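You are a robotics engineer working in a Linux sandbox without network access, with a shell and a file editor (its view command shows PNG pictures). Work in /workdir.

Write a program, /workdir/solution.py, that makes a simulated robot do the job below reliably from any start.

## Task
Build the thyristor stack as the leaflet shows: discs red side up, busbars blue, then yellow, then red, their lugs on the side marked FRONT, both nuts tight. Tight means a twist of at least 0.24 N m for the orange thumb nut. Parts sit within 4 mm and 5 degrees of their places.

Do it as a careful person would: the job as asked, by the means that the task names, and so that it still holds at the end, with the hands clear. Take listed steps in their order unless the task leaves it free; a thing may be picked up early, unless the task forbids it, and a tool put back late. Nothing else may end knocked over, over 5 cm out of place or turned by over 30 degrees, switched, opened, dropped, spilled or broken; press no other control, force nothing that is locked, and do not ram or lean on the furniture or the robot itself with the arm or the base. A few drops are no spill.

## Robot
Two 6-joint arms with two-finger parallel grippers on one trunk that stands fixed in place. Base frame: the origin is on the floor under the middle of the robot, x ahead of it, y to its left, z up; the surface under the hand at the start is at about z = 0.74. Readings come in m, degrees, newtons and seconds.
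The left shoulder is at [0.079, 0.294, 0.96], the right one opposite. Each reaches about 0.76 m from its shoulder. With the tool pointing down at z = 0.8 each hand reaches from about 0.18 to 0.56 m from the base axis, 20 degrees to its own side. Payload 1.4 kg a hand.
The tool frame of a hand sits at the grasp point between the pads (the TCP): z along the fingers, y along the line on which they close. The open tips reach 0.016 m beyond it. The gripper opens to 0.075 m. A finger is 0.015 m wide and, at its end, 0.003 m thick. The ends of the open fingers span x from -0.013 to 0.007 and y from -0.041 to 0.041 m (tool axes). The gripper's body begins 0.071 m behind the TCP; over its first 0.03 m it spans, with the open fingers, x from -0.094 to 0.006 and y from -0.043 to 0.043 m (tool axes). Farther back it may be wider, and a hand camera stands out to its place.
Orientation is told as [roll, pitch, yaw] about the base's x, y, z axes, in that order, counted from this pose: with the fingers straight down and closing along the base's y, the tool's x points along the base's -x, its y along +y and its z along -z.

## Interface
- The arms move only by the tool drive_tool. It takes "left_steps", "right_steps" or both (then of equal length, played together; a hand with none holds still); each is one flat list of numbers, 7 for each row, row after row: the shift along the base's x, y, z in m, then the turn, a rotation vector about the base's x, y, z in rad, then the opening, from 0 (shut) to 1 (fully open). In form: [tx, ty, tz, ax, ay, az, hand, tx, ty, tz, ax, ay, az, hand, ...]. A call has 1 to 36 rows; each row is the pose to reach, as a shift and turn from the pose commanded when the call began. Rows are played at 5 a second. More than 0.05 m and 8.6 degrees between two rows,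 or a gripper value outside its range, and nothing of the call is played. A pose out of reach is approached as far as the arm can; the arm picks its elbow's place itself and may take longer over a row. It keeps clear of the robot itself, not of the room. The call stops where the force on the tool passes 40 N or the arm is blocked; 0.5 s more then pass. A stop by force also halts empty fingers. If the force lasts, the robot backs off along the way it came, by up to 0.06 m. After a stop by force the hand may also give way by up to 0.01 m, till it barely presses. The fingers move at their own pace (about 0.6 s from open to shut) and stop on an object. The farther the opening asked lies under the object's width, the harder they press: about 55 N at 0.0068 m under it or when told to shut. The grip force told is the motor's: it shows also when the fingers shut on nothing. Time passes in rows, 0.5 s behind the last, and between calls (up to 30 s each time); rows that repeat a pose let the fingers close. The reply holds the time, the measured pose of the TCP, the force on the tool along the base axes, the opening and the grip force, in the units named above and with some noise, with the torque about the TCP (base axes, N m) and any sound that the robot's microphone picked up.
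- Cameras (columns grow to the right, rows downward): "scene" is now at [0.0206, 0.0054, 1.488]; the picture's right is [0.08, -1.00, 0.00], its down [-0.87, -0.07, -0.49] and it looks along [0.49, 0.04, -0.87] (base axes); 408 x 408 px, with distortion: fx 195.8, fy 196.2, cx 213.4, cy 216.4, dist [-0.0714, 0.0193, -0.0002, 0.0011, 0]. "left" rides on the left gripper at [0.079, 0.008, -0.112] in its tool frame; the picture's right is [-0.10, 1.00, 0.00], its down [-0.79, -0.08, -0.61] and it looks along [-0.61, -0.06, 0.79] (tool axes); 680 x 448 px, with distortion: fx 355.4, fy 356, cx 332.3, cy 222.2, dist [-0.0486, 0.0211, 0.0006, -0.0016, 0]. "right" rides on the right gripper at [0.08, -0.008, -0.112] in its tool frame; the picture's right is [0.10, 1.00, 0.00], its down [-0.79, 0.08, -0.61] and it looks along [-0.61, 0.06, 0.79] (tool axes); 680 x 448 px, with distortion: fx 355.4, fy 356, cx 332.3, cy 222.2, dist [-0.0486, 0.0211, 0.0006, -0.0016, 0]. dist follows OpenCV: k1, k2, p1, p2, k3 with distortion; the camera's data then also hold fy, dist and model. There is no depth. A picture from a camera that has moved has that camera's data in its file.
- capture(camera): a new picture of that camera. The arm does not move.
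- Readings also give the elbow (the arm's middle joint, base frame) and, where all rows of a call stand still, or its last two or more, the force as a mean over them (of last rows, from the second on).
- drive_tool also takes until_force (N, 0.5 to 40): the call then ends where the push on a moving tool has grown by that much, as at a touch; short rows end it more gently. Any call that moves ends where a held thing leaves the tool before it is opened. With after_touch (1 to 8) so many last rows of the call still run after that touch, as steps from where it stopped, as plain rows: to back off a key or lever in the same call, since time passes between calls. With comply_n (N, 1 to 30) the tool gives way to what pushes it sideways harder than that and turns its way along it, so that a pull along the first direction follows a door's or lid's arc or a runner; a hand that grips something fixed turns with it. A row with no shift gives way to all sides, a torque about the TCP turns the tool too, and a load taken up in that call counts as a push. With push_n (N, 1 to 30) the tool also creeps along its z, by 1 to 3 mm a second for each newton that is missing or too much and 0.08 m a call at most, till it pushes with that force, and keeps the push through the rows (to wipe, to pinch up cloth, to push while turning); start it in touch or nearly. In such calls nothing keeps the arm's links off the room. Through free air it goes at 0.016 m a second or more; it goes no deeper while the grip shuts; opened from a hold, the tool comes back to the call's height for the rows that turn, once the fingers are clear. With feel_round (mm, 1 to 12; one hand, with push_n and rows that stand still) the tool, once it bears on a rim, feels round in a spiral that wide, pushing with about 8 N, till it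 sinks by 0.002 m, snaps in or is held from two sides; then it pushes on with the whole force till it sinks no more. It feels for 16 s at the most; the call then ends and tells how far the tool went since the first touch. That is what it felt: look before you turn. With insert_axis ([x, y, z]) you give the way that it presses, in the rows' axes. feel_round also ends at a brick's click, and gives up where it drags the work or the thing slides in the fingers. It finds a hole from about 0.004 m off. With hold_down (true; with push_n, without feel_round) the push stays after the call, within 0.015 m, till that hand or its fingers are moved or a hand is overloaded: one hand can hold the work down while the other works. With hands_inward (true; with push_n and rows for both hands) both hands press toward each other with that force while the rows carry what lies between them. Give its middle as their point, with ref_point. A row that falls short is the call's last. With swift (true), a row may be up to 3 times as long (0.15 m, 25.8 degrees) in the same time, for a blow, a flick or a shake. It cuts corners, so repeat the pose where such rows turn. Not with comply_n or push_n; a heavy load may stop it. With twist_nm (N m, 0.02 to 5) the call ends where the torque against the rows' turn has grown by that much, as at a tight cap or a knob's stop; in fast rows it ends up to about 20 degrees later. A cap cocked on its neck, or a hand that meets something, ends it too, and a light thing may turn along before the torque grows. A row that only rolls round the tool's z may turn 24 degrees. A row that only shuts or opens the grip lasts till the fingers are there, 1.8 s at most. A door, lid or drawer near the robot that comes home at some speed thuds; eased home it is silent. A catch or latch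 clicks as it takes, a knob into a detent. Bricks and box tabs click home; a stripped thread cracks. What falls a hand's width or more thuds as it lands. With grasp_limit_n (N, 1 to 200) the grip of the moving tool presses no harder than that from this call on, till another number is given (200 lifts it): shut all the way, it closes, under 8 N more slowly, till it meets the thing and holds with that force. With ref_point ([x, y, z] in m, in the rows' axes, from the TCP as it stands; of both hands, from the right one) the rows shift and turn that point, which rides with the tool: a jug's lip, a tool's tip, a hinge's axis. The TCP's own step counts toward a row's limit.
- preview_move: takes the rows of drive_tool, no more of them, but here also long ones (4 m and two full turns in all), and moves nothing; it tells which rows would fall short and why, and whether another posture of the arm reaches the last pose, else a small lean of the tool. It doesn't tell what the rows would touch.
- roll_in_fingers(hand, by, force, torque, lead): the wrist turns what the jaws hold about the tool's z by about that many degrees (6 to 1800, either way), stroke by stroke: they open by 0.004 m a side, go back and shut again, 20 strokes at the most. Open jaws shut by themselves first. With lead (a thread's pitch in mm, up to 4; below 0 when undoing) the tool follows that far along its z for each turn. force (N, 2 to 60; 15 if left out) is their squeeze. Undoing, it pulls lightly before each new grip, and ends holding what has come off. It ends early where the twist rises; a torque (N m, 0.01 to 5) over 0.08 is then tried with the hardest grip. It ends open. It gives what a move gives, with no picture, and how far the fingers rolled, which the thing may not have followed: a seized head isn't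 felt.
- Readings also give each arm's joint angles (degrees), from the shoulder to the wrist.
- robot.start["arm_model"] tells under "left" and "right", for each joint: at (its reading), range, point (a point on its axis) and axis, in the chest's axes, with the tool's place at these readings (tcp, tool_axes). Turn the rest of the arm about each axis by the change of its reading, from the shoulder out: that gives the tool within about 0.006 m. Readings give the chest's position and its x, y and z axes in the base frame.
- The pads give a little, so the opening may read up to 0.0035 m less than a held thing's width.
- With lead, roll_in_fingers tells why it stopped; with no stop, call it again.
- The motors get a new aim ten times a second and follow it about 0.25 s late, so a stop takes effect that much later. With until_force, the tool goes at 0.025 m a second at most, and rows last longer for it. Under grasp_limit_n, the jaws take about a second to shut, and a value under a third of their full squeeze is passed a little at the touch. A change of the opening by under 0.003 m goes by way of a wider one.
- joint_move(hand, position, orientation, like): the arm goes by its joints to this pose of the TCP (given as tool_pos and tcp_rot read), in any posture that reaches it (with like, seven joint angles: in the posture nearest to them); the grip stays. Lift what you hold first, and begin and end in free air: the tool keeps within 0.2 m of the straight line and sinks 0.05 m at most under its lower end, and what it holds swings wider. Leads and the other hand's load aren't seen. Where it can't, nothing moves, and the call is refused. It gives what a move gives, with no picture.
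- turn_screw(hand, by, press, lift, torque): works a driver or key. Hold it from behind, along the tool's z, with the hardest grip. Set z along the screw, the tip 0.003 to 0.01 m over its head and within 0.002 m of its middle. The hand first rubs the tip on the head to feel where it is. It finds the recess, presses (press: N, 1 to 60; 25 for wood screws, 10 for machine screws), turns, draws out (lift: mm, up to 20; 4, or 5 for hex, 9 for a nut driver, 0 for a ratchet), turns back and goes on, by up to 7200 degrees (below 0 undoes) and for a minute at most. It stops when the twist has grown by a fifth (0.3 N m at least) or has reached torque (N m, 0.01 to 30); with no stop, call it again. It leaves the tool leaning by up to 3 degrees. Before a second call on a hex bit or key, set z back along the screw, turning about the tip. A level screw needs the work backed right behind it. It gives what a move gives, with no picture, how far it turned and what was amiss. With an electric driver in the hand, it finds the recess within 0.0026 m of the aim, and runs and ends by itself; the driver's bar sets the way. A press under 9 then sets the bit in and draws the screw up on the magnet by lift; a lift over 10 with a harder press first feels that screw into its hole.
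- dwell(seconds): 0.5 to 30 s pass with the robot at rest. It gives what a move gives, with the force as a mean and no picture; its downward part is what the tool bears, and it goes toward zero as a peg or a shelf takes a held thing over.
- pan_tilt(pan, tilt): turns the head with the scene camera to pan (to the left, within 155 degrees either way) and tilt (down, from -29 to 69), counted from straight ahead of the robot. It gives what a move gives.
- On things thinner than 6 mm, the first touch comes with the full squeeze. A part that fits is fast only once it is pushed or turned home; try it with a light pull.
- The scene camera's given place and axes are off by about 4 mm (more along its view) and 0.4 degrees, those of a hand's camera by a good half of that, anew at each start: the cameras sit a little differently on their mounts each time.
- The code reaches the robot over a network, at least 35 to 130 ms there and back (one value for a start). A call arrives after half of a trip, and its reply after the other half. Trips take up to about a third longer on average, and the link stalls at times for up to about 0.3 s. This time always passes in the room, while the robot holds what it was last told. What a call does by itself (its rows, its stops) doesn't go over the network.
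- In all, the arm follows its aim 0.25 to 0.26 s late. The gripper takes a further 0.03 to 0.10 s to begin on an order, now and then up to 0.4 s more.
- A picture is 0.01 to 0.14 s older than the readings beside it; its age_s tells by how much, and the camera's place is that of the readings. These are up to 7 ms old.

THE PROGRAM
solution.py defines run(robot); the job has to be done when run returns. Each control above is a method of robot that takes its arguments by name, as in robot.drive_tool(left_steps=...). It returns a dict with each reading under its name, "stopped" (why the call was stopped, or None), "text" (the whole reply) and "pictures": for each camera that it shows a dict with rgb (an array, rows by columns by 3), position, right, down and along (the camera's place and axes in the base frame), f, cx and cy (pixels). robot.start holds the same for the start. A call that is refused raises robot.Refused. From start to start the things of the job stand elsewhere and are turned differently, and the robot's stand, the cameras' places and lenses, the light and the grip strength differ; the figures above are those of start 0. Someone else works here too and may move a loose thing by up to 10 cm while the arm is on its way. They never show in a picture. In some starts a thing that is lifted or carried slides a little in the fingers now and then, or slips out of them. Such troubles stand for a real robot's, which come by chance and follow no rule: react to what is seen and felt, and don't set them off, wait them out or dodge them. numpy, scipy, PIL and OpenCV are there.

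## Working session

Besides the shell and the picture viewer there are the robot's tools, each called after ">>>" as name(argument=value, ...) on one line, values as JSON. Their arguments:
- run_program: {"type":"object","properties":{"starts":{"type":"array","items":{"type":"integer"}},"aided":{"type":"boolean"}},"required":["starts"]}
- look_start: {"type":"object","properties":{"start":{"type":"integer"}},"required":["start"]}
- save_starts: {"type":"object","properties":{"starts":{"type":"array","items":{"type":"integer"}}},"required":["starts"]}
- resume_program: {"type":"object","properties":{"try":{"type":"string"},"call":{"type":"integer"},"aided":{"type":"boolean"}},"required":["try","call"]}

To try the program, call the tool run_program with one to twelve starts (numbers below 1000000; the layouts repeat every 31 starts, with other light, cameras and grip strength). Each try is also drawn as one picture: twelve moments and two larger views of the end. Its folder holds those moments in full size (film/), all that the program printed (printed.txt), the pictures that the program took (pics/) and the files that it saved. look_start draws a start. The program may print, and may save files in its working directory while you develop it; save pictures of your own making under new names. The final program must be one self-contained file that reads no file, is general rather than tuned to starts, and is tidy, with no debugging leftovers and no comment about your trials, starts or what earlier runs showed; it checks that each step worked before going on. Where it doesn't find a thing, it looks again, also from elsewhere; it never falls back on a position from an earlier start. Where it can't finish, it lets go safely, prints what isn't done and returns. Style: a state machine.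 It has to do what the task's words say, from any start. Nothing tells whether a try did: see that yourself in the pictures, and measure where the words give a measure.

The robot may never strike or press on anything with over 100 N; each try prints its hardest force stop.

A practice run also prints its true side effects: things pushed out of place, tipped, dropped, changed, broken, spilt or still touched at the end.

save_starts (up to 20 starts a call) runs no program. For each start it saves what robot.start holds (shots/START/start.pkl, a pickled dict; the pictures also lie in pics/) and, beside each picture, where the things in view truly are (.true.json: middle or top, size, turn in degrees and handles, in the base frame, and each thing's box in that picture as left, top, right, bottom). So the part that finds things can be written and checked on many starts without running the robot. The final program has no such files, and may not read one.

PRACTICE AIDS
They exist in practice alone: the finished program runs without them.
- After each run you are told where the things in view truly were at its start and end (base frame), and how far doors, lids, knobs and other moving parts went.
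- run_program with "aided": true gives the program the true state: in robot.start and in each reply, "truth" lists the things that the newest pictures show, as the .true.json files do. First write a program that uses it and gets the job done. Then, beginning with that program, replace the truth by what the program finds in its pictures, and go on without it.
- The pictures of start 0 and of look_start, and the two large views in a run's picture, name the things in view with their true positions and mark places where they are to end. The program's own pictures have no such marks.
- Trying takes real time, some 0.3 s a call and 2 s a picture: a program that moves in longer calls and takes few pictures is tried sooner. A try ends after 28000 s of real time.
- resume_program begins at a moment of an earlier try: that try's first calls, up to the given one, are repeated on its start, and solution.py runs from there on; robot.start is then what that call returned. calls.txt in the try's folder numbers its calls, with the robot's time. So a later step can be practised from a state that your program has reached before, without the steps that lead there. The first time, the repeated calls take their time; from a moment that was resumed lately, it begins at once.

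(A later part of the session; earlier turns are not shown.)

```bash
cd /workdir; cat src/f_arm.py src/g_eyes.py
```

```text
# ---------------------------------------------------------------- driving an arm

ROW_SHIFT, ROW_TURN, MOST_ROWS = 35 * MM, 6.5 * DEG, 36


def length(A, B):
    """The rows that it takes from A to B at full pace."""
    step = step_between(A, B)
    return np.maximum(norm(step[..., :3]) / ROW_SHIFT, norm(step[..., 3:]) / ROW_TURN)


def eased(A, B, pace):
    count = int(length(A, B) / pace) + 1
    return stepped(A, np.r_[np.arange(count) + 0.5, count][:, None] / count * step_between(A, B))


class Arm:
    """Commands are the wanted joint readings, plus a learnt trim, plus what friction and the load take away."""

    STIFFNESS = np.array([80, 80, 80, 10, 10, 10])
    FRICTION = np.array([0.1, 0.33, 0.3, 0.22, 0.18, 0.16]) * DEG

    def __init__(self, robot, belief, side):
        self.robot, self.side, self.sign = robot, side, 1 if side == 'left' else -1
        self.gripper = Gripper(self.sign)
        self.hand = Hand(belief, shift(*np.add(robot.start['chest position'], [0.06, 0.3 * self.sign, 0])))
        self.take(robot.start)
        self.mounts = [inv(self.reading) @ camera_pose(robot.start['pictures'][side])]
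        self.eye = Frame(belief, self.mounts[0], spread(1.5, 3.5, 0.2, 0.2), self.hand)
        self.command, self.aim, self.trim, self.lead = self.reading, self.hand.q, np.zeros(6), np.zeros(6)
        self.asked, self.force, self.load_point = self.opening, np.zeros(3), np.zeros((1, 3))
        self.held = self.partner = self.home = None
        self.picture, self.gripped = Picture(robot.start['pictures'][side]), 0.0

    def take(self, reply):
        self.reading = shift(*reply[self.side + '_tool_pos'])
        self.reading[:3, :3] = Rotation.from_euler('xyz', reply[self.side + '_tcp_rot'], degrees=True).as_matrix()
        self.reading = self.reading @ DOWN
        self.opening = reply[self.side + '_opening']
        self.hand.read(self.reading)

    def take_picture(self):
        """Take a picture; take it anew while the arm still swings."""
        for _ in range(3):
            before, data = self.hand.q, self.robot.capture(camera=self.side)['pictures'][self.side]
            self.mounts.append(inv(self.reading) @ camera_pose(data))
            mount = stepped(self.mounts[0], np.median(step_between(self.mounts[0], np.array(self.mounts)), 0))
            self.hand.read(camera_pose(data) @ inv(mount))
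            if abs(self.hand.q - before).max() < 0.35 * DEG:
                break
            self.take(self.robot.dwell(seconds=0.5))
        self.picture = Picture(data)
        return self.picture

    def dropped(self):
        return self.held and self.opening < self.gripped - min(8 * MM, 0.7 * self.gripped + 0.3 * MM)

    def aimed(self):
        return self.hand.frames(self.aim)[6]

    def balls(self):
        return balls(self.hand.frames(self.hand.q))[None]

    def give(self, q, force):
        """How far each joint must be driven past its place to exert a force at the load point."""
        frames = chain(q)
        places, axes = joint_lines(frames)
        levers = np.cross(axes, carry(frames[..., 6, :, :], self.load_point) - places)
        return (levers * force[..., None, :]).sum(-1) / self.STIFFNESS

    def lead_on(self, change):
        self.lead = np.clip(self.lead + 1.5 * change, -self.FRICTION, self.FRICTION)
        return self.lead

    def play(self, joints, opening=None, force=None, **options):
        """Play joint readings as rows, while what the tool exerts goes over to a force. Tells of a stop."""
        change = 0 * self.force if force is None else force - self.force
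        ramp = min(max(3, norm(change) / 0.8), len(joints))
        forces = self.force + np.minimum(np.arange(1, len(joints) + 1) / ramp, 1)[:, None] * change
        openings = np.broadcast_to(self.asked if opening is None else opening, len(joints))
        leads = [self.lead_on(change) for change in np.diff(np.vstack([self.aim, joints]), axis=0)]
        poses = self.hand.place @ chain(joints + self.trim + leads + self.give(joints, forces))[:, 6]
        for part in np.array_split(np.arange(len(poses)), (len(poses) - 1) // MOST_ROWS + 1):
            rows = np.c_[step_between(self.command, poses[part]), np.clip(openings[part] / FULL_OPENING, 0, 1)]
            try:
                reply = self.robot.drive_tool(**{self.side + '_steps': rows.ravel().tolist()}, **options)
            except self.robot.Refused as refusal:
                raise Trouble(f'a move was refused ({refusal})')
            last = part[-1]
            self.command, self.aim, self.asked, self.force = poses[last], joints[last], openings[last], forces[last]
            self.take(reply)
            self.partner.take(reply)
            if reply['stopped']:
                self.command, self.aim = self.reading, self.hand.q
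                self.trim, self.lead = -self.give(self.aim, self.force), np.zeros(6)
            if self.dropped():
                raise Trouble(f'the {self.held.shape.name} slipped out')
            if reply['stopped']:
                return reply['stopped']
            if any(key.startswith(self.side + ' hand out of reach') for key in reply):
                self.aim = self.hand.q
                self.command = self.hand.place @ chain(self.aim + self.trim + self.give(self.aim, self.force))[6]
                raise Trouble(f'the {self.side} arm was held back')

    def follow(self, way, pace=1.0, **options):
        """Go through poses in straight lines."""
        poses = np.concatenate([eased(A, B, pace) for A, B in zip([self.aimed(), *way], way)])
        joints, ok = self.hand.joints(poses, 0.5 * DEG, 6 * DEG)
        if not ok[-1]:
            raise Trouble(f'the {self.side} arm does not reach that far')
        stop = self.play(joints, **options)
        if stop:
            raise Trouble(f'the {self.side} arm was stopped ({stop})')

    def correction(self, point):
        """The small change of the joints that does most to bring a point of the tool to where it is aimed."""
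        frames = chain(self.aim)
        places, axes = joint_lines(frames)
        J = np.vstack([np.cross(axes, carry(frames[6], point[None]) - places).T, 50 * MM * axes.T])
        return np.linalg.solve(J.T @ J + (20 * MM) ** 2 * np.eye(6), J.T @ J @ (self.aim - self.hand.q))

    def settle(self, T, tolerance, points=PAD, tries=5):
        """Trim the commands, in free air, until some points of the tool are where T has them."""
        if length(self.aimed(), T) > 0.15:
            self.follow([T], 0.3)
        q = self.hand.joints(T)[0]
        for _ in range(tries):
            miss = carry(self.hand.world(), points) - carry(T, points)
            if norm(miss * [1, 1, 0.6]).max() < tolerance:
                break
            change = self.correction(points.mean(0))
            self.lead_on(0.5 * change)
            self.trim = np.clip(self.trim + 0.6 * change, -5 * DEG, 5 * DEG)
            self.play(q[None])
        return norm(carry(self.hand.world(), points) - carry(T, points)).max()

    def fingers(self, opening, **options):
        self.play(self.aim[None], opening, **options)

    def exert(self, force):
        self.play(np.tile(self.aim, (int(norm(force - self.force) / 0.8) + 3, 1)), force=force)
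# ---------------------------------------------------------------- finding things and keeping track of them

CREEP, PUSH = spread(0.04, 0.03, 0.02, 0.03), spread(6, 2, 2, 5)


def convincing(fit, share=0.52, count=12):
    return fit.count >= count and fit.share > share and fit.surprise < 30


def rectangle(points):
    """The pose and the half sizes of the least rectangle round nearly all of some points on the bench."""
    turns = turn(2, np.arange(0, 90, 0.5) * DEG)
    low, high = np.percentile(carry(inv(turns), points), [0.2, 99.8], axis=1)
    best = (high - low)[:, :2].prod(1).argmin()
    return turns[best] @ shift(*(low + high)[best] / 2), (high - low)[best, :2] / 2


class Eyes:
    def __init__(self, belief, room):
        self.belief, self.room, self.moved = belief, room, False

    def calibrate(self, arm, picture):
        """Learn how a camera sits on its hand from the open fingers."""
        fit = best_fit(picture, Fingers(arm.opening), inv(arm.eye.T), self.belief.doubt(arm.hand, arm.eye),
                       Fingers.solids)
        if convincing(fit):
            self.belief.learn(arm.hand, arm.eye, fit.weight, fit.pull, spread(0.15, 0.15, 0.1, 0.1))

    def find_mat(self, data):
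        """Measure the mat in a picture of the head camera. Tells whether it is there."""
        picture, room = Picture(data), self.room
        patches = ndimage.label(ndimage.binary_opening(picture.labels == MAT, np.ones((2, 2))))[0]
        pixels = np.argwhere((patches > 0) & (np.bincount(patches.ravel())[patches] > 60))[:, ::-1]
        points = picture.onto(camera_pose(data), pixels, TABLE)
        points = points[room.within_reach(points, 1.3)]
        if len(points) > 800:
            T, half = rectangle(points)
            room.mat.shape = mat_shape(half, carry(inv(T), room.shoulders))
            self.belief.put(room.mat, T, spread(10, 0, 0, 1.5))
        return len(points) > 800

    def find_leaflet(self, data):
        picture, room = Picture(data), self.room
        found = picture.candidates(room.leaflet.shape, *room.leaflet.shape.rests[0], camera_pose(data), picture.labels,
                                   lambda points: room.inside(points) > -0.02, 55 * DEG)
        if found and found[0][0] > 0.7:
            self.belief.put(room.leaflet, found[0][1], spread(12, 0, 0, 2.5))
        return not room.leaflet.lost()

    def blockers(self, arm, things):
        """The solids that may hide something from an arm's camera, in its axes."""
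        hands = [moved_solids(each.hand.world(), each.gripper.solids(each.opening, each is arm))
                 for each in (arm, arm.partner)]
        solids = np.concatenate(hands + [moved_solids(thing.world(), thing.shape.solids) for thing in things])
        return moved_solids(inv(arm.eye.world()), solids)

    def fit(self, arm, thing, slack=np.zeros((6, 1)), pinned=False):
        """Lay a thing onto the newest picture. If pinned, its place in the picture is known nearly."""
        T = inv(arm.eye.world()) @ thing.world()
        doubt = self.belief.doubt(thing, arm.eye) + slack @ slack.T
        if pinned:
            sight = inv(T)[:3, 3] / norm(T[:3, 3])
            known = np.diag([0, 0, 0, 0, 0, (5 * DEG) ** -2])
            known[:3, :3] = (np.eye(3) - np.outer(sight, sight)) / (2 * MM + 0.12 * min(thing.shape.radius, 0.07)) ** 2
            doubt = np.linalg.solve(np.eye(6) + doubt @ known, doubt)
        return best_fit(arm.picture, thing.shape, T, doubt, self.blockers(arm, self.room.others(thing)))

    def accept(self, arm, thing, fit):
        """Take in a fit. The tilt of a round thing hardly shows along its axis."""
        along = (fit.T[:3, 2] @ fit.T[:3, 3] / norm(fit.T[:3, 3])) ** 4 * (not thing.shape.symmetry)
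        floor = adjoint(shift(z=0.8 * thing.shape.height)) * spread(0.2, 0.2, 0.2 + 5 * along, 0.2)
        self.belief.learn(thing, arm.eye, fit.weight, fit.pull, floor)

    def ground(self, thing):
        """No loose thing sinks into the bench, and one that seems to lie about flat on it does so."""
        T, shape = thing.T, thing.shape
        flat = T[2, 2] > np.cos(4 * DEG) and T[2, 3] < TABLE + 4 * MM and shape.rests[0][0][2, 3] == 0
        sunk = TABLE - carry(T, shape.corners)[:, 2].min()
        if thing.parent is None and (flat or sunk > 0):
            rest = shift(*T[:2, 3], TABLE) @ turn(2, yaw_of(T)) if flat else shift(z=sunk) @ T
            weight = variance(thing.free(np.array([0, 0, 1, flat, flat, 0]) / spread(1, 0.3, 0.3, 1)))
            self.belief.learn(thing, None, weight, weight @ step_between(np.eye(4), inv(T) @ rest), np.zeros(6))

    def colours(self, arm, thing):
        """The colours that show where a thing should be, and those that it has there."""
        T, spots = inv(arm.eye.world()) @ thing.world(), thing.shape.spots
        points = carry(T, spots[:, :3])
        shown = ((spots[:, 3:6] @ T[:3, :3].T * points).sum(1) < -0.25 * norm(points)) & (spots[:, 6] != MAT)
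        shown[shown] = arm.picture.shows(points[shown], self.blockers(arm, self.room.others(thing)))
        u, v = arm.picture.project(points[shown]).round().astype(int).T
        return arm.picture.labels[v, u], spots[shown, 6]

    def gone(self, arm, thing):
        """Whether the bare mat shows where a thing should lie."""
        found = self.colours(arm, thing)[0] if thing.parent is None else []
        return len(found) >= 8 and (found == MAT).mean() > 0.65

    def guesses(self, arm, thing):
        """Poses that the colours of the newest picture suggest for a thing, with their errors.

        One that went astray may lie any way, also on other things and on top of the stack.
        """
        room, eye, shape, astray = self.room, arm.eye.world(), thing.shape, thing.met and thing.lost()
        foot, hands, every = room.things[0], self.blockers(arm, []), np.arange(len(COLOURS))
        others = [other for other in room.others(thing) if other.parent is not thing]
        labels = arm.picture.labels_without(
            [(carry(inv(eye) @ other.world(), hull), other.shape.spots[:, 6] if astray and other in others else every)
             for other in others + [room.leaflet] for hull in other.shape.hulls])

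        def in_sight(points):
            rays = eye[:3, 3] - points
            return ((room.inside(points) > -0.03) & (room.from_walls(points) > -0.015)
                    & (norm(rays) < np.minimum(3.2 * rays[..., 2], 0.65)))

        def on_stack(points):
            return in_sight(points) & (norm((points - foot.middle())[..., :2]) < 0.11)

        top = max([other.T[2, 3] + other.shape.height for other in others if other.parent is foot], default=0)
        for height, allowed in [(0, in_sight), (top, on_stack)][:2 if astray and top else 1]:
            for rest, sigma in shape.rests[:None if astray else 1]:
                for likeness, T in arm.picture.candidates(shape, shift(z=height) @ rest, sigma, eye, labels, allowed):
                    shown = arm.picture.shows(carry(inv(eye) @ T, shape.spots[:, :3]), hands).mean()
                    if likeness > 0.68 and shown > 0.85 - shape.radius:
                        yield T, np.maximum(sigma, spread(0, 2, 1, 0) * (height > 0))

    def find(self, arm, thing):
        """Look for a thing all over the newest picture, first by its colours and then by its edges."""
        before, twins, found = thing.T, thing.shape.twins, []
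        for T, sigma in list(self.guesses(arm, thing)):
            thing.T = T @ twins[np.trace(inv(before) @ T @ twins, 0, 1, 2).argmax()]
            fit, level = self.fit(arm, thing, thing.free(sigma), pinned=True), sigma[3] < 8 * DEG
            if convincing(fit, 0.6 if level else 0.66, 30):
                likeness = arm.picture.likeness(thing.shape, fit.T[None], arm.picture.labels)[0]
                found.append((0.36 * fit.share * fit.count ** 0.25 + likeness + 0.08 * level, thing.T, thing.free(sigma), fit))
        thing.T = before
        if found:
            _, T, slack, fit = max(found, key=lambda entry: entry[0])
            astray = thing.met and thing.lost()
            self.belief.put(thing, T, slack)
            self.accept(arm, thing, fit)
            self.ground(thing)
            thing.in_doubt = astray and thing.askew()
            self.moved = thing.met = True
        return bool(found)

    def look_closer(self, arm, thing):
        """Seek a thing that was not seen at first: in its place, near it, and anywhere."""
        first, gone = self.fit(arm, thing), self.gone(arm, thing)
        if convincing(first) and not gone:
            self.accept(arm, thing, first)
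            return True
        if thing in (arm.held, arm.partner.held):
            return False
        slack = thing.free(PUSH if thing.parent is None else 0.1 * PUSH) if thing.slack is None else thing.slack
        fit = self.fit(arm, thing, slack)
        if convincing(fit, 0.68, 25) and not gone:
            self.belief.loosen(thing, slack)
            self.accept(arm, thing, fit)
            self.ground(thing)
            return True
        if thing.parent is None and (gone or first.share < 0.5 and first.count >= 30) and self.find(arm, thing):
            return True
        if gone:
            self.room.lose(thing)
        return False

    def lay_all(self, arm, things):
        """Lay things onto the newest picture in turn. Gives the share of edges that fit, the seen and the doubtful."""
        seen, doubtful, matched, count = [], [], 12, 20
        for thing in things:
            self.belief.loosen(thing, CREEP if thing.slack is None else 0.08 * thing.slack)
            fit = self.fit(arm, thing)
            matched, count = matched + fit.share * fit.count * (fit.surprise < 30), count + fit.count
            if convincing(fit) and not self.gone(arm, thing):
                self.accept(arm, thing, fit)
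                seen.append(thing)
            elif fit.count >= 20:
                doubtful.append(thing)
        return matched / count, seen, doubtful

    def lay_scene(self, arm, spared):
        """Lay all things onto a new picture. If they fit badly take another; then doubt where the hand is."""
        belief = self.belief
        for _ in range(2):
            picture = arm.take_picture()
            before, V = belief.saved(), inv(arm.eye.world())
            shown = [thing for thing in self.room.others(spared)
                     if picture.shows(carry(V @ thing.world(), thing.shape.corners), Fingers.solids).any()]
            shown.sort(key=lambda thing: np.trace(belief.doubt(thing, arm.eye)) / thing.shape.radius)
            result = self.lay_all(arm, shown)
            if result[0] > 0.5:
                return result[1:]
            after = belief.saved()
            belief.restore(before)
        belief.loosen(arm.hand, 3.5 * np.r_[Hand.PLAY, 0 * Hand.PLAY, Hand.PLAY])
        fits = {thing: self.fit(arm, thing) for thing in shown}
        loosely = self.lay_all(arm, sorted(shown, key=lambda thing: (0.4 - fits[thing].share) * fits[thing].count ** 0.5))
        if loosely[0] > max(result[0] + 0.08, 0.5):
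            return loosely[1:]
        belief.restore(after)
        return result[1:]

    def look(self, arm, spared=None):
        """Take a picture and refine the belief. Gives the things that were seen."""
        seen, doubtful = self.lay_scene(arm, spared)
        if seen or len(doubtful) < 2 or self.sure_of(arm):
            seen += [thing for thing in doubtful if self.look_closer(arm, thing)]
            seen += [thing for thing in self.room.lost() if self.find(arm, thing)]
        return seen

    def look_both(self, arm, thing):
        """Look with both cameras, and lay a thing where it best fits both pictures: in its place, or within its slack.

        Gives the things that were seen, once for each camera; that one only if the pictures agree on it.
        """
        belief, viewers = self.belief, [arm.partner, arm]
        seen = [each for viewer in viewers for each in self.look(viewer, thing)]
        before, best, after, sightings = belief.saved(), 0.0, None, 0
        for scale, order in ((0.08, 1), (1, 1), (1, -1)):
            belief.restore(before)
            belief.loosen(thing, scale * thing.slack)
            fits = []
            for viewer in viewers[::order]:
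                fits.append(self.fit(viewer, thing))
                if convincing(fits[-1]):
                    self.accept(viewer, thing, fits[-1])
            share = np.average([fit.share * (fit.surprise < 30) for fit in fits], weights=[fit.count + 0.1 for fit in fits])
            if after is None or share > max(best + 0.06, 0.6):
                best, after, sightings = share, belief.saved(), sum(map(convincing, fits))
            if best > 0.72:
                break
        belief.restore(after)
        return seen + [thing] * sightings * bool(best > 0.52)

    def sure_of(self, arm):
        return np.trace(self.belief.doubt(arm.eye, self.room.things[0])[:3, :3]) < (6 * MM) ** 2

    def mat_goes_on(self, arm, fit):
        """Whether the mat's colour shows beyond what was taken for its edges."""
        points = carry(fit.T, np.vstack([fit.edges[:, :3] * scale for scale in (1.025, 1.09)]))
        return sample(np.float32(arm.picture.labels == MAT), arm.picture.project(points)[None]).mean() > 0.08

    def look_round(self, arm):
        """Look, and also check the edges of the mat and the leaflet, and note which patches of the bench are bare."""
        room = self.room
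        if self.look(arm):
            for thing in (room.mat, room.leaflet):
                fit = None if thing.lost() else self.fit(arm, thing)
                if fit and convincing(fit, 0.6) and not (thing is room.mat and self.mat_goes_on(arm, fit)):
                    self.belief.learn(thing, arm.eye, fit.weight, fit.pull, spread(2, 2, 0.6, 0.6))
        points = carry(inv(arm.eye.world()), room.patches)
        shown = arm.picture.shows(points, self.blockers(arm, room.others())) & (norm(points) < 0.55)
        bare = sample(ndimage.uniform_filter(np.float32(arm.picture.labels == MAT), 7), arm.picture.project(points)[None])[0]
        room.worth[shown & (bare < 0.1) & (room.worth > BARE)] = ODD
        room.worth[shown & (bare > 0.5)] = BARE

    def lettered(self, arm, points):
        """Whether there is print on some points of a face; None if they do not show."""
        points = carry(inv(arm.eye.world()), points)
        shown = arm.picture.shows(points, self.blockers(arm, self.room.others()))
        if shown.mean() > 0.5:
            dark, light = np.percentile(sample(arm.picture.smooth, arm.picture.project(points[shown])[None])[0, :, 0],
                                        [15, 85])
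            return light + 4 > 1.2 * (dark + 4)
```

```bash
cd /workdir; cat src/h_planner.py
```

```text
# ---------------------------------------------------------------- planning

CLEAR, TIPS, HOVER = 15 * MM, 6 * MM, 30 * MM
TO_TAKE, TO_LEAVE = 15 * MM, 7 * MM
Hold = namedtuple('Hold', 'cost arm grip place')
Move = namedtuple('Move', 'cost thing arm grip width goal final hold')
Haul = namedtuple('Haul', 'cost thing arm twin tool way hooked')
TRAIL, NOTCH = 68 * MM, 7 * DEG


def move_between(cost, thing, take, place, final):
    """Take a thing by a hold, and put it at a place: in the stack (final), or on the bench."""
    twin, (grip, width, _) = inv(thing.world()) @ take.place, thing.shape.grips[take.grip]
    return Move(cost, thing, take.arm, twin @ grip, width, place @ inv(twin), final, take)


def raised(T, height):
    """Tool poses, drawn upward within the plane of the fingers."""
    up = EZ - T[..., :3, 1] * T[..., 2:3, 1]
    return shift(*(height * up / norm(up)[..., None]).T) @ T


def trailed(T, way):
    """Where a thing comes to lie when it is pulled a way along the bench by its hole at +x."""
    bearing = np.arctan2(way[..., 1], way[..., 0])
    swing = 2 * np.arctan(np.tan(wrap(yaw_of(T) - bearing) / 2) * np.exp(-norm(way) / TRAIL))
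    return shift(*(carry(T, HOLES)[1] + way).T) @ turn(2, bearing + swing) @ shift(-ROD_X)


def swept(move):
    """Points near the bench that the hand and the thing take up in a move."""
    if isinstance(move, Haul):
        start, ways = move.thing.world() @ move.twin, np.linspace(0 * EZ, move.way, 8)
        places = trailed(start, ways) if move.hooked else shift(*ways.T) @ start
        tools, opening = shift(*ways.T) @ start @ move.tool, 0.0
    else:
        places, opening = np.array([move.thing.world(), move.goal]), opened(move.width, TO_TAKE)
        tools = places @ move.grip
    points = np.vstack([*carry(tools, np.vstack(move.arm.gripper.corners(opening))),
                        *carry(places, move.thing.shape.clumps[:, 0])])
    return points[points[:, 2] < TABLE + 45 * MM]


def cheapest(moves):
    return min(filter(None, moves), key=lambda move: move.cost, default=None)


def crowding(gap):
    """The cost of a clearance."""
    return np.where(gap > 3 * MM, 25 * MM / np.maximum(gap, MM) - 25 * MM / FAR, np.inf)


def strain(q):
    """The cost of a posture that is stretched or twisted."""
    return np.exp(-q[:, 2] / (22 * DEG)) * 2 + abs(q[:, 4:]).sum(1) * 0.3


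def opened(width, extra):
    return min(width + extra, FULL_OPENING)


class Planner:
    def __init__(self, room, arms):
        self.room, self.arms, self.random, self.whim = room, arms, np.random.default_rng(1), 0.0

    def gaps(self, arm, T, opening=None):
        """Clearance of an arm and its load at the tool poses T; below zero out of reach."""
        q, ok = arm.hand.joints(T, 2 * DEG, 11 * DEG)
        out, things = np.full(len(T), -1.0), self.room.others(arm.held)
        if ok.any():
            opening = arm.opening if opening is None else opening
            gaps = [self.room.gap(arm, q[ok], opening, things), apart(balls(arm.hand.frames(q[ok])), arm.partner.balls())]
            if arm.held:
                load = T[ok] @ arm.held.T
                gaps += [self.room.gap_of(arm.held.shape, load, things),
                         self.room.over_bench(carry(load, arm.held.shape.corners)).min(1),
                         self.room.inside(load[:, :3, 3]),
                         (norm(carry(load, arm.held.shape.corners)[:, :, None] - arm.partner.balls())
                          - BALL_RADII).min((1, 2))]
            out[ok] = np.min(gaps, 0)
        return out

    def route(self, arm, goal, opening):
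        """Via poses that lead to a goal through free air: a roadmap whose edges are checked as needed."""
        ends = np.array([arm.aimed(), goal])
        end_gaps = self.gaps(arm, ends, opening)

        def free(A, B, clear):
            T = between(A, B, int(2.5 * length(A, B)) + 2)
            need = np.minimum(clear, np.min([gap - 2 * MM + 0.4 * clear * length(end, T)
                                             for gap, end in zip(np.maximum(end_gaps, -0.05), ends)], 0))
            return (self.gaps(arm, T, opening) >= need).all()

        if free(*ends, CLEAR):
            return [goal]
        for count, scatter, clear, hops in ((120, 0.05, CLEAR, 0), (400, 0.1, CLEAR, 0.1), (400, 0.12, CLEAR / 2, 0.3)):
            t = np.clip(self.random.uniform(-0.4, 1.4, (count, 1)), 0, 1)
            vias = arm.hand.frames(arm.aim + t * (arm.hand.joints(goal)[0] - arm.aim))[:, 6]
            inward = arm.hand.place[:3, 3] + 0.2 * EZ - vias[:, :3, 3]
            vias[:, :3, 3] += (self.random.normal(size=(count, 3)) * scatter * self.random.random((count, 1))
                               + inward * self.random.uniform(0, 0.4, (count, 1))
                               + EZ * self.random.uniform(0, 0.15, (count, 1)))
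            nodes = np.concatenate([ends, vias[self.gaps(arm, vias, opening) > clear + 3 * MM][:150]])
            i, j = grid(np.arange(len(nodes)), np.arange(len(nodes)))
            q, rows = arm.hand.joints(nodes)[0], length(nodes[i], nodes[j])
            cost = np.where(abs(q[i] - q[j]).max(1) < 130 * DEG, 1.5 + rows + hops * rows ** 2, np.inf)
            cost, checked = cost.reshape(len(nodes), -1), set()
            for _ in range(250):
                total, before = dijkstra(cost, indices=1, return_predecessors=True)
                if np.isinf(total[0]):
                    break
                path = [0]
                while path[-1] != 1:
                    path.append(before[path[-1]])
                for a, b in zip(path, path[1:]):
                    if (a, b) not in checked and not free(nodes[a], nodes[b], clear):
                        cost[a, b] = cost[b, a] = np.inf
                        break
                    checked.add((a, b))
                else:
                    return list(nodes[path[1:]])
        raise Trouble(f'the {arm.side} arm finds no free way')

    def way_out(self, arm, T, opening):
        """The pose that is best drawn back to from T. Empty fingers move in their own plane."""
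        back = np.cross(T[:3, 1], EZ)
        angles = np.array([0, 25, 50, 70, 85, -25, -50]) * DEG
        back *= -np.sign(back @ (T[:3, 2] - T[:3, 0])) / norm(back)
        steps = np.outer(np.cos(angles), EZ) + np.outer(np.sin(angles), back)
        if arm.held:
            steps = np.vstack([steps, *(np.cos(a) * EZ + np.sin(a) * around(12) for a in (35 * DEG, 75 * DEG))])
        distances = np.arange(1, 16) * 10 * MM
        poses = shift(*(steps[:, None] * distances[:, None]).reshape(-1, 3).T) @ T
        gaps = self.gaps(arm, poses, opening).reshape(len(steps), -1)
        shut = gaps if arm.held else self.gaps(arm, poses, 0.0).reshape(gaps.shape)
        least = np.minimum.accumulate(gaps, 1)
        score = gaps[:, :5].clip(-FAR).mean(1, keepdims=True) + least + 3 * least.clip(max=0) + np.minimum(gaps, shut)
        return poses[(score + steps[:, 2:] * MM - 0.03 * distances - (distances < 35 * MM)).argmax()]

    def viewpoint(self, arm, points, things, work=None, above=0.0, facing=EZ):
        """A pose from which an arm's camera sees the points, clear of the partner's work poses; None if there is none."""
        count, uniform, target = 900, self.random.uniform, points.mean(0)
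        bearing = np.arctan2(*(target - arm.hand.place[:3, 3])[1::-1])
        T = tool_axes(bearing + uniform(-1.1, 1.1, count), uniform(-10, 62, count) * DEG, uniform(-0.3, 0.3, count))
        rays = np.c_[uniform(-0.6, 0.6, count), uniform(-0.45, 0.1, count), np.ones(count)]
        rays *= (uniform(0.2, 0.44, count) / norm(rays))[:, None]
        T[:, :3, 3] = target - carry(T @ arm.eye.T, rays[:, None])[:, 0]
        if work is not None:
            T[0] = arm.aimed()
        T = T[(T[:, 2, 3] > TABLE + 0.06) & (carry(T, np.vstack(arm.gripper.corners(0.0)))[..., 2].min(1) > TABLE + above)]
        T = T[self.gaps(arm, T, 0.0) >= FAR]
        blockers = [moved_solids(thing.world(), thing.shape.solids) for thing in things] + [Fingers.solids]
        partner = arm.partner
        if work is not None:
            busy = balls(partner.hand.frames(partner.hand.joints(work)[0]))
            T = T[apart(balls(arm.hand.frames(arm.hand.joints(T)[0])), busy) > 2 * FAR]
        for pose in [partner.hand.world()] if work is None else work[:2]:
            blockers.append(moved_solids(pose, partner.gripper.solids(partner.opening, False)))
        if not len(T):
            return None
        blockers, own = np.concatenate(blockers), moved_solids(inv(arm.eye.T), arm.gripper.solids(0.0, True))
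        scores = []
        for pose in T[:120]:
            V = inv(pose @ arm.eye.T)
            shown = arm.picture.shows(carry(V, points), np.concatenate([own, moved_solids(V, blockers)]))
            sight = carry(V, target[None])[0]
            score = shown.mean() - 0.8 * norm(sight) - 0.004 * length(arm.aimed(), pose)
            if work is None:
                score -= 0.4 * (V[:3, :3] @ facing @ sight) / norm(sight)
            else:
                other = target - (work[0] @ partner.eye.T)[:3, 3]
                score -= 0.3 * abs(V[:3, :3] @ other @ sight) / norm(other) / norm(sight)
                score -= 0.5 * max(0.45 + V[:3, 2] @ sight / norm(sight), 0)
            scores.append(score + 0.05 * (length(arm.aimed(), pose) < 0.01))
        return T[np.argmax(scores)]

    def effort(self, arm, T, opening, things, lift):
        """The cost of coming down from a height to each of the tool poses T, among some things."""
        gap, cost = np.full(len(T), FAR), 6 * T[:, 2, 1] ** 2
        gap[~arm.hand.joints(T)[1] | (abs(T[:, 2, 1]) > 0.8)], worst = 0, np.zeros(len(T))
        for height in sorted({0, lift / 3, lift}):
            alive = np.nonzero(gap > 3 * MM)[0]
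            if len(alive):
                joints, reached = arm.hand.joints(raised(T[alive], height))
                gap[alive] = np.minimum(gap[alive], self.room.gap(arm, joints, opening, things, TIPS) * reached)
                worst[alive] = np.maximum(worst[alive], strain(joints))
        return cost + crowding(gap) + worst

    def rate(self, arm, shape, places, grips, things, extra, lift):
        """The least cost of holding a thing at each place by each grip, and the twin of the place that has it."""
        tools = np.array([shape.grips[k][0] for k in grips])
        widths = np.array([shape.grips[k][1] for k in grips])
        T = places[:, None, None] @ shape.twins[None, None] @ tools[None, :, None]
        cost = np.zeros(T.shape[:3])
        for width in np.unique(widths):
            poses = T[:, widths == width]
            cost[:, widths == width] = self.effort(arm, poses.reshape(-1, 4, 4), opened(width, extra), things,
                                                   lift).reshape(poses.shape[:3])
        return cost.min(2), places[:, None] @ shape.twins[cost.argmin(2)]

    def free_spots(self, thing, count):
        """Poses in which a thing could lie on the bench with room round it."""
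        room, shape = self.room, thing.shape
        points = self.random.choice(room.patches, 12 * count) + self.random.uniform(-25, 25, (12 * count, 3)) * MM
        spots = shift(*points.T[:2], TABLE) @ turn(2, self.random.uniform(-np.pi, np.pi, len(points)))
        spots = spots[(room.margin(shape, spots) > 15 * MM) & room.within_reach(points, 0.68)]
        return spots[room.gap_of(shape, spots, room.others(thing)) > 10 * MM][:count]

    def holds(self, thing, place, extra, lift, things, loosely=False):
        """The ways to hold a thing at a place, the best first. Loosely, it may hang a little askew or high."""
        shape, found = thing.shape, []
        for arm in self.arms:
            places, costs = [place], [0]
            if loosely:
                across = np.cross(place[:3, 3] - arm.hand.place[:3, 3], EZ)
                for tilt, high, cost in ((3, 0.8, 1), (6, 1.6, 2.5), (0, 3, 3), (0, 6, 6)):
                    places.append(stepped(place, np.r_[high * MM * EZ, tilt * DEG * across / norm(across)]))
                    costs.append(cost)
            cost, twins = self.rate(arm, shape, np.array(places), range(len(shape.grips)), things, extra, lift)
            cost += np.add.outer(costs, [grip[2] + self.whim * self.random.random() for grip in shape.grips])
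            found += [Hold(cost[n, k], arm, k, twins[n, k]) for k, n in enumerate(cost.argmin(0)) if cost[n, k] < np.inf]
        return sorted(found, key=lambda hold: hold.cost)

    def takes(self, thing):
        """The ways to take a thing from the bench, or out of the stack, where it is gripped as if it lay level."""
        T, others = thing.world(), self.room.others(thing)
        if thing.parent is None:
            return self.holds(thing, T, TO_TAKE, HOVER, others)
        return self.holds(thing, shift(*T[:3, 3]) @ turn(2, yaw_of(T)), TO_LEAVE, 10 * MM, others, not thing.shape.symmetry)

    def best_at(self, thing, spots, holds, extra):
        """For each spot, the least cost of going on with one of the holds, that hold, and the spot's twin for it."""
        best = [(np.inf, None, None)] * len(spots)
        for arm in self.arms:
            own = [hold for hold in holds if hold.arm is arm][:6]
            if own and len(spots):
                cost, twins = self.rate(arm, thing.shape, spots, [hold.grip for hold in own],
                                        self.room.others(thing), extra, HOVER)
                cost += [hold.cost for hold in own]
                best = [min(old, (cost[n, k], own[k], twins[n, k]), key=lambda entry: entry[0])
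                        for n, (old, k) in enumerate(zip(best, cost.argmin(1)))]
        return best

    def transfer(self, thing, leaves, patience):
        """The next move toward one of the holds at a thing's seat: straight there, or to a spot for a better grip."""
        shape, takes = thing.shape, self.takes(thing)
        moves = [move_between(take.cost + leave.cost - shape.grips[take.grip][2], thing, take, leave.place, True)
                 for take in takes for leave in leaves if (take.arm, take.grip) == (leave.arm, leave.grip)]
        direct = min([move.cost for move in moves], default=np.inf)
        if takes and leaves and direct > leaves[0].cost + patience + 1:
            spots = self.free_spots(thing, 400 if shape.symmetry else 50)
            onward = np.array([entry[0] for entry in self.best_at(thing, spots, leaves, TO_TAKE)])
            good = np.argsort(onward)[:60 if shape.symmetry else 10]
            for n, (cost, take, place) in zip(good, self.best_at(thing, spots[good], takes, TO_LEAVE)):
                if onward[n] + cost < np.inf:
                    way = norm(place[:3, 3] - thing.world()[:3, 3])
                    moves.append(move_between(onward[n] + patience + 0.3 * cost + 2 * way, thing, take, place, False))
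        return cheapest(moves)

    def put_away(self, thing, points):
        """A move that takes a thing away from some points."""
        spots = self.free_spots(thing, 150 if thing.shape.symmetry else 50)
        spots = spots[norm(spots[:, None, :2, 3] - points[:, :2]).min(1) > thing.shape.radius + 25 * MM]
        moves = [move_between(cost + 10 * norm(place[:3, 3] - thing.world()[:3, 3]), thing, take, place, False)
                 for cost, take, place in self.best_at(thing, spots, self.takes(thing), TO_LEAVE) if take]
        return cheapest(moves)

    def put_back(self, move):
        """A move that sets a held thing down, where one of the hands can take it again."""
        if move.hold is None:
            return move
        thing, spots = move.thing, self.free_spots(move.thing, 300 if move.thing.shape.symmetry else 50)
        twin = thing.shape.grips[move.hold.grip][0] @ inv(move.grip)
        return cheapest(move._replace(cost=cost + 3 * norm(place[:3, 3] - thing.middle()), goal=place @ twin, final=False)
                        for cost, take, place in self.best_at(thing, spots, [move.hold], TO_TAKE) if cost < np.inf)

    def unhandy(self, thing, points):
        """The cost of leaving a thing at some points of the bench: far from the arms, or hemmed in."""
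        room = self.room
        skin = np.vstack([carry(other.world(), other.shape.clumps[:, 0]) for other in room.others(thing)])
        space = np.min([cKDTree(skin[:, :2]).query(points[:, :2])[0], room.from_walls(points) - 50 * MM,
                        room.inside(points)], 0) - thing.shape.radius
        reach = norm(points[:, None, :2] - room.shoulders[:, :2]).min(1)
        return np.maximum(40 * MM - space, 0) / (10 * MM) + np.maximum(reach - 0.45, 0) / (20 * MM)

    def right(self, thing):
        """A move that takes a thing any way it can be taken, and lays it down as upright as the hand can turn it."""
        room, shape, others, count = self.room, thing.shape, self.room.others(thing), 40000
        skin, uniform, moves = shape.clumps.reshape(-1, 3), self.random.uniform, []
        patches = room.patches[room.within_reach(room.patches, 0.62) & (room.inside(room.patches) > shape.radius + 20 * MM)]
        unhandy = self.unhandy(thing, patches)
        for arm in self.arms:
            for grips, width, costs in shape.pinches:
                opening = opened(width, TO_TAKE)
                clear = arm.gripper.distance(carry(inv(grips), skin), opening, 0).min(1) > 4 * MM
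                grips = shape.twins[:, None] @ grips[clear]
                costs = costs[clear] + self.effort(arm, (thing.world() @ grips).reshape(-1, 4, 4), opening, others,
                                                   HOVER).reshape(grips.shape[:2])
                usable = np.nonzero(costs.min(0, initial=np.inf) < np.inf)[0]
                if not len(usable):
                    continue
                k, n = self.random.choice(usable, count), self.random.choice(len(patches), count)
                grip, fall = grips[costs.argmin(0)[k], k], uniform(0, 1, count) ** 3 * 30 * MM
                T = (turn(2, uniform(-np.pi, np.pi, count)) @ turn(0, uniform(-0.9, 0.9, count) ** 3)
                     @ tool_axes(0, uniform(-75, 95, count) * DEG) @ inv(grip))
                corners = carry(T, shape.corners)
                T[:, :3, 3] = patches[n] - corners.mean(1) * [1, 1, 0] + np.outer(fall - corners[..., 2].min(1), EZ)
                tilt = np.arccos(np.clip(T[:, 2, 2], -1, 1))
                cost = costs.min(0)[k] + fall / (8 * MM) + unhandy[n] + np.where(
                    tilt < shape.safe_tilt, tilt / (12 * DEG), 20 + np.where(tilt < 98 * DEG, tilt / (40 * DEG), 10 * np.sin(tilt) + 10))
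                best = np.argsort(np.where(arm.hand.joints(T @ grip)[1], cost, np.inf))
                best = np.r_[best[:2500], best[2500::30]]
                best = best[room.gap_of(shape, T[best], others) > 8 * MM]
                if len(best):
                    cost = cost[best] + self.effort(arm, T[best] @ grip[best], opening, others, HOVER)
                    at = best[cost.argmin()]
                    moves.append(Move(cost.min() + self.whim * self.random.random(), thing, arm, grip[at], width, T[at],
                                      False, None))
        return cheapest(move for move in moves if move.cost < np.inf)

    def stroke(self, arm, nut, place, grip):
        """The longest clockwise run of turns of a nut at a place that a grip can follow, and its cost."""
        away = np.arctan2(*(arm.hand.place[:3, 3] - place[:3, 3])[1::-1])
        turns = turn(2, away + np.pi - yaw_of(place @ grip) - np.arange(0, 2 * np.pi, NOTCH))
        q, ok = arm.hand.joints(place @ turns @ grip, 6 * DEG, 22 * DEG)
        if ok.any():
            ok[ok] = self.room.gap(arm, q[ok], 42 * MM, self.room.others(nut), TIPS) > 7 * MM
        runs = ndimage.label(ok)[0]
        run = np.nonzero(ok & (runs == np.bincount(runs, ok).argmax()))[0]
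        if len(run) < 6:
            return turns[:1], np.inf
        run = run[max(len(run) - 15, 0) // 2:][:15]
        return turns[run], 60 / len(run) + 2 * strain(q[run]).mean()

    def wrenches(self, nut, place):
        """The ways to hold a nut on its rod for turning, the best first."""
        found = []
        for arm in self.arms:
            for k, (grip, _, cost) in enumerate(nut.shape.grips):
                turns, effort = self.stroke(arm, nut, place, grip)
                found.append(Hold(cost + effort + self.whim * self.random.random(), arm, k, place @ turns[0]))
        return sorted([hold for hold in found if hold.cost < np.inf], key=lambda hold: hold.cost)

    def fingertips(self, arm, points, leans):
        """Random poses with the lowest corner of the shut fingertips at some points, and which of them the arm reaches."""
        count, uniform = len(points), self.random.uniform
        bearing = np.arctan2(*(points.mean(0) - arm.hand.place[:3, 3])[1::-1])
        roll = uniform(-1, 1, count) * uniform(0, 1.7, count)
        T = tool_axes(bearing + uniform(-0.6, 0.6, count), uniform(*leans, count) * DEG, roll)
        corners = carry(T, TIP)
        T[:, :3, 3] = points - corners[np.arange(count), corners[..., 2].argmin(1)]
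        return T, roll, np.nonzero(arm.hand.joints(T)[1] & arm.hand.joints(shift(z=HOVER) @ T)[1])[0]

    def hooks(self, arm, thing, hole):
        """Poses in which the corner of the shut fingertips dips into a hole, with their costs, the best first."""
        T, roll, ok = self.fingertips(arm, np.tile(hole - 3 * MM * EZ, (2500, 1)), (25, 72))
        if not len(ok):
            return []
        T, q = T[ok[:400]], arm.hand.joints(T[ok[:400]])[0]
        cost = crowding(self.room.gap(arm, q, 0.0, self.room.others(thing), TIPS)) + strain(q) + 2 * roll[ok[:400]] ** 2
        return [(cost[n], T[n]) for n in np.argsort(cost)[:3] if cost[n] < np.inf]

    def haul(self, thing):
        """The best way to pull a thing that no grip reaches to where one does."""
        room, shape, found = self.room, thing.shape, []
        others, bearings = room.others(thing), around(18)
        ways = bearings[:, None] * np.arange(1, 15)[:, None] * 10 * MM
        for twin in shape.twins if shape.symmetry and thing.parent is None and thing.T[2, 2] > 0.9 else []:
            T = thing.world() @ twin
            hooks = [(cost, arm, tool) for arm in self.arms
                     for cost, tool in self.hooks(arm, thing, carry(T, HOLES)[1] + shape.height * EZ)]
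            if not hooks:
                continue
            spots = trailed(T, ways.reshape(-1, 3))
            gaps = room.gap_of(shape, spots, others).reshape(ways.shape[:2])
            free = room.margin(shape, spots).reshape(gaps.shape) > min(room.margin(shape, T) - 3 * MM, 15 * MM)
            free &= gaps > min(room.gap_of(shape, T[None], others)[0] - 2 * MM, 5 * MM)
            onward = np.full(gaps.shape, np.inf)
            ends = np.logical_and.accumulate(free, 1) & (np.arange(gaps.shape[1]) % 2 == 1)
            grips = np.argsort([cost for _, _, cost in shape.grips])
            if ends.any():
                places = spots[ends.ravel()]
                onward[ends] = 25 * np.min([norm(places[:, :2, 3] - arm.hand.place[:2, 3]) for arm in self.arms], 0)
                onward[ends] += np.min([np.minimum(self.rate(arm, shape, places, grips[::2], others, TO_TAKE, 0)[0], 8)
                                        for arm in self.arms], (0, 2))
            for cost, arm, tool in hooks:
                q, ok = arm.hand.joints(shift(*ways[free].T) @ tool)
                gap = np.zeros(free.shape)
                gap[free] = ok * room.gap(arm, q, 0.0, others, TIPS)
                total = cost + onward + 8 * norm(ways) + crowding(np.minimum.accumulate(np.minimum(gap, gaps + 5 * MM), 1))
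                best = np.unravel_index(total.argmin(), total.shape)
                if total[best] < np.inf:
                    found.append(Haul(total[best], thing, arm, twin, inv(T) @ tool, ways[best], True))
        return cheapest(found)

    def shove(self, thing):
        """The best push with the shut fingertips that brings a thing out into the open, or topples it upright."""
        room, shape, T, count, found = self.room, thing.shape, thing.world(), 30000, []
        others, bearings, heights = room.others(thing), around(24), carry(T, shape.corners)[:, 2]
        ways = bearings[:, None] * np.arange(1, 11)[:, None] * 10 * MM
        spots = shift(*ways.reshape(-1, 3).T) @ T
        free = ((room.margin(shape, spots) > min(room.margin(shape, T) - 3 * MM, 30 * MM))
                & (room.gap_of(shape, spots, others) > min(room.gap_of(shape, T[None], others)[0] - 3 * MM, 5 * MM)))
        onward = self.unhandy(thing, thing.middle() + ways.reshape(-1, 3)).reshape(ways.shape[:2])
        onward += 8 * (bearings @ T[:3, 2:3]) * (abs(T[2, 2]) < 0.5)
        onward[~np.logical_and.accumulate(free.reshape(onward.shape), 1) | (norm(ways) < 25 * MM)] = np.inf
        k, n = (self.random.choice(size, count) for size in onward.shape)
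        k, n = k[onward[k, n] < np.inf], n[onward[k, n] < np.inf]
        for arm in self.arms if len(k) and thing.parent is None else []:
            points = thing.middle() - bearings[k] * self.random.uniform(0, shape.radius + 35 * MM, (len(k), 1))
            points[:, 2] = self.random.uniform(heights.min() + 4 * MM, heights.max() - 3 * MM, len(k))
            tools, _, ok = self.fingertips(arm, points, (0, 72))
            ends = shift(*(ways[k, n] + 8 * MM * bearings[k]).T) @ tools
            ok = ok[arm.hand.joints(ends[ok])[1]][:4000]
            touch = shift(*(15 * MM * bearings[k[ok]] + 2 * MM * EZ).T) @ tools[ok]
            ok = ok[nearest(lambda points: arm.gripper.distance(points, 0.0, 0), touch, [thing]) < 0]
            cost = onward[k[ok], n[ok]] + self.whim * self.random.random(len(ok))
            for poses, things in ((tools, others + [thing]), (shift(z=HOVER / 2) @ tools, others + [thing]),
                                  (shift(*ways[k, n].T / 2) @ tools, others), (ends, others)):
                if len(ok):
                    q = arm.hand.joints(poses[ok])[0]
                    cost = cost + (crowding(room.gap(arm, q, 0.0, things, TIPS / 3)) + strain(q)) / 3
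                    ok, cost = ok[cost < np.inf], cost[cost < np.inf]
            if len(ok):
                best = ok[cost.argmin()]
                way = ends[best, :3, 3] - tools[best, :3, 3]
                found.append(Haul(cost.min(), thing, arm, np.eye(4), inv(T) @ tools[best], way, False))
        return cheapest(found)
```

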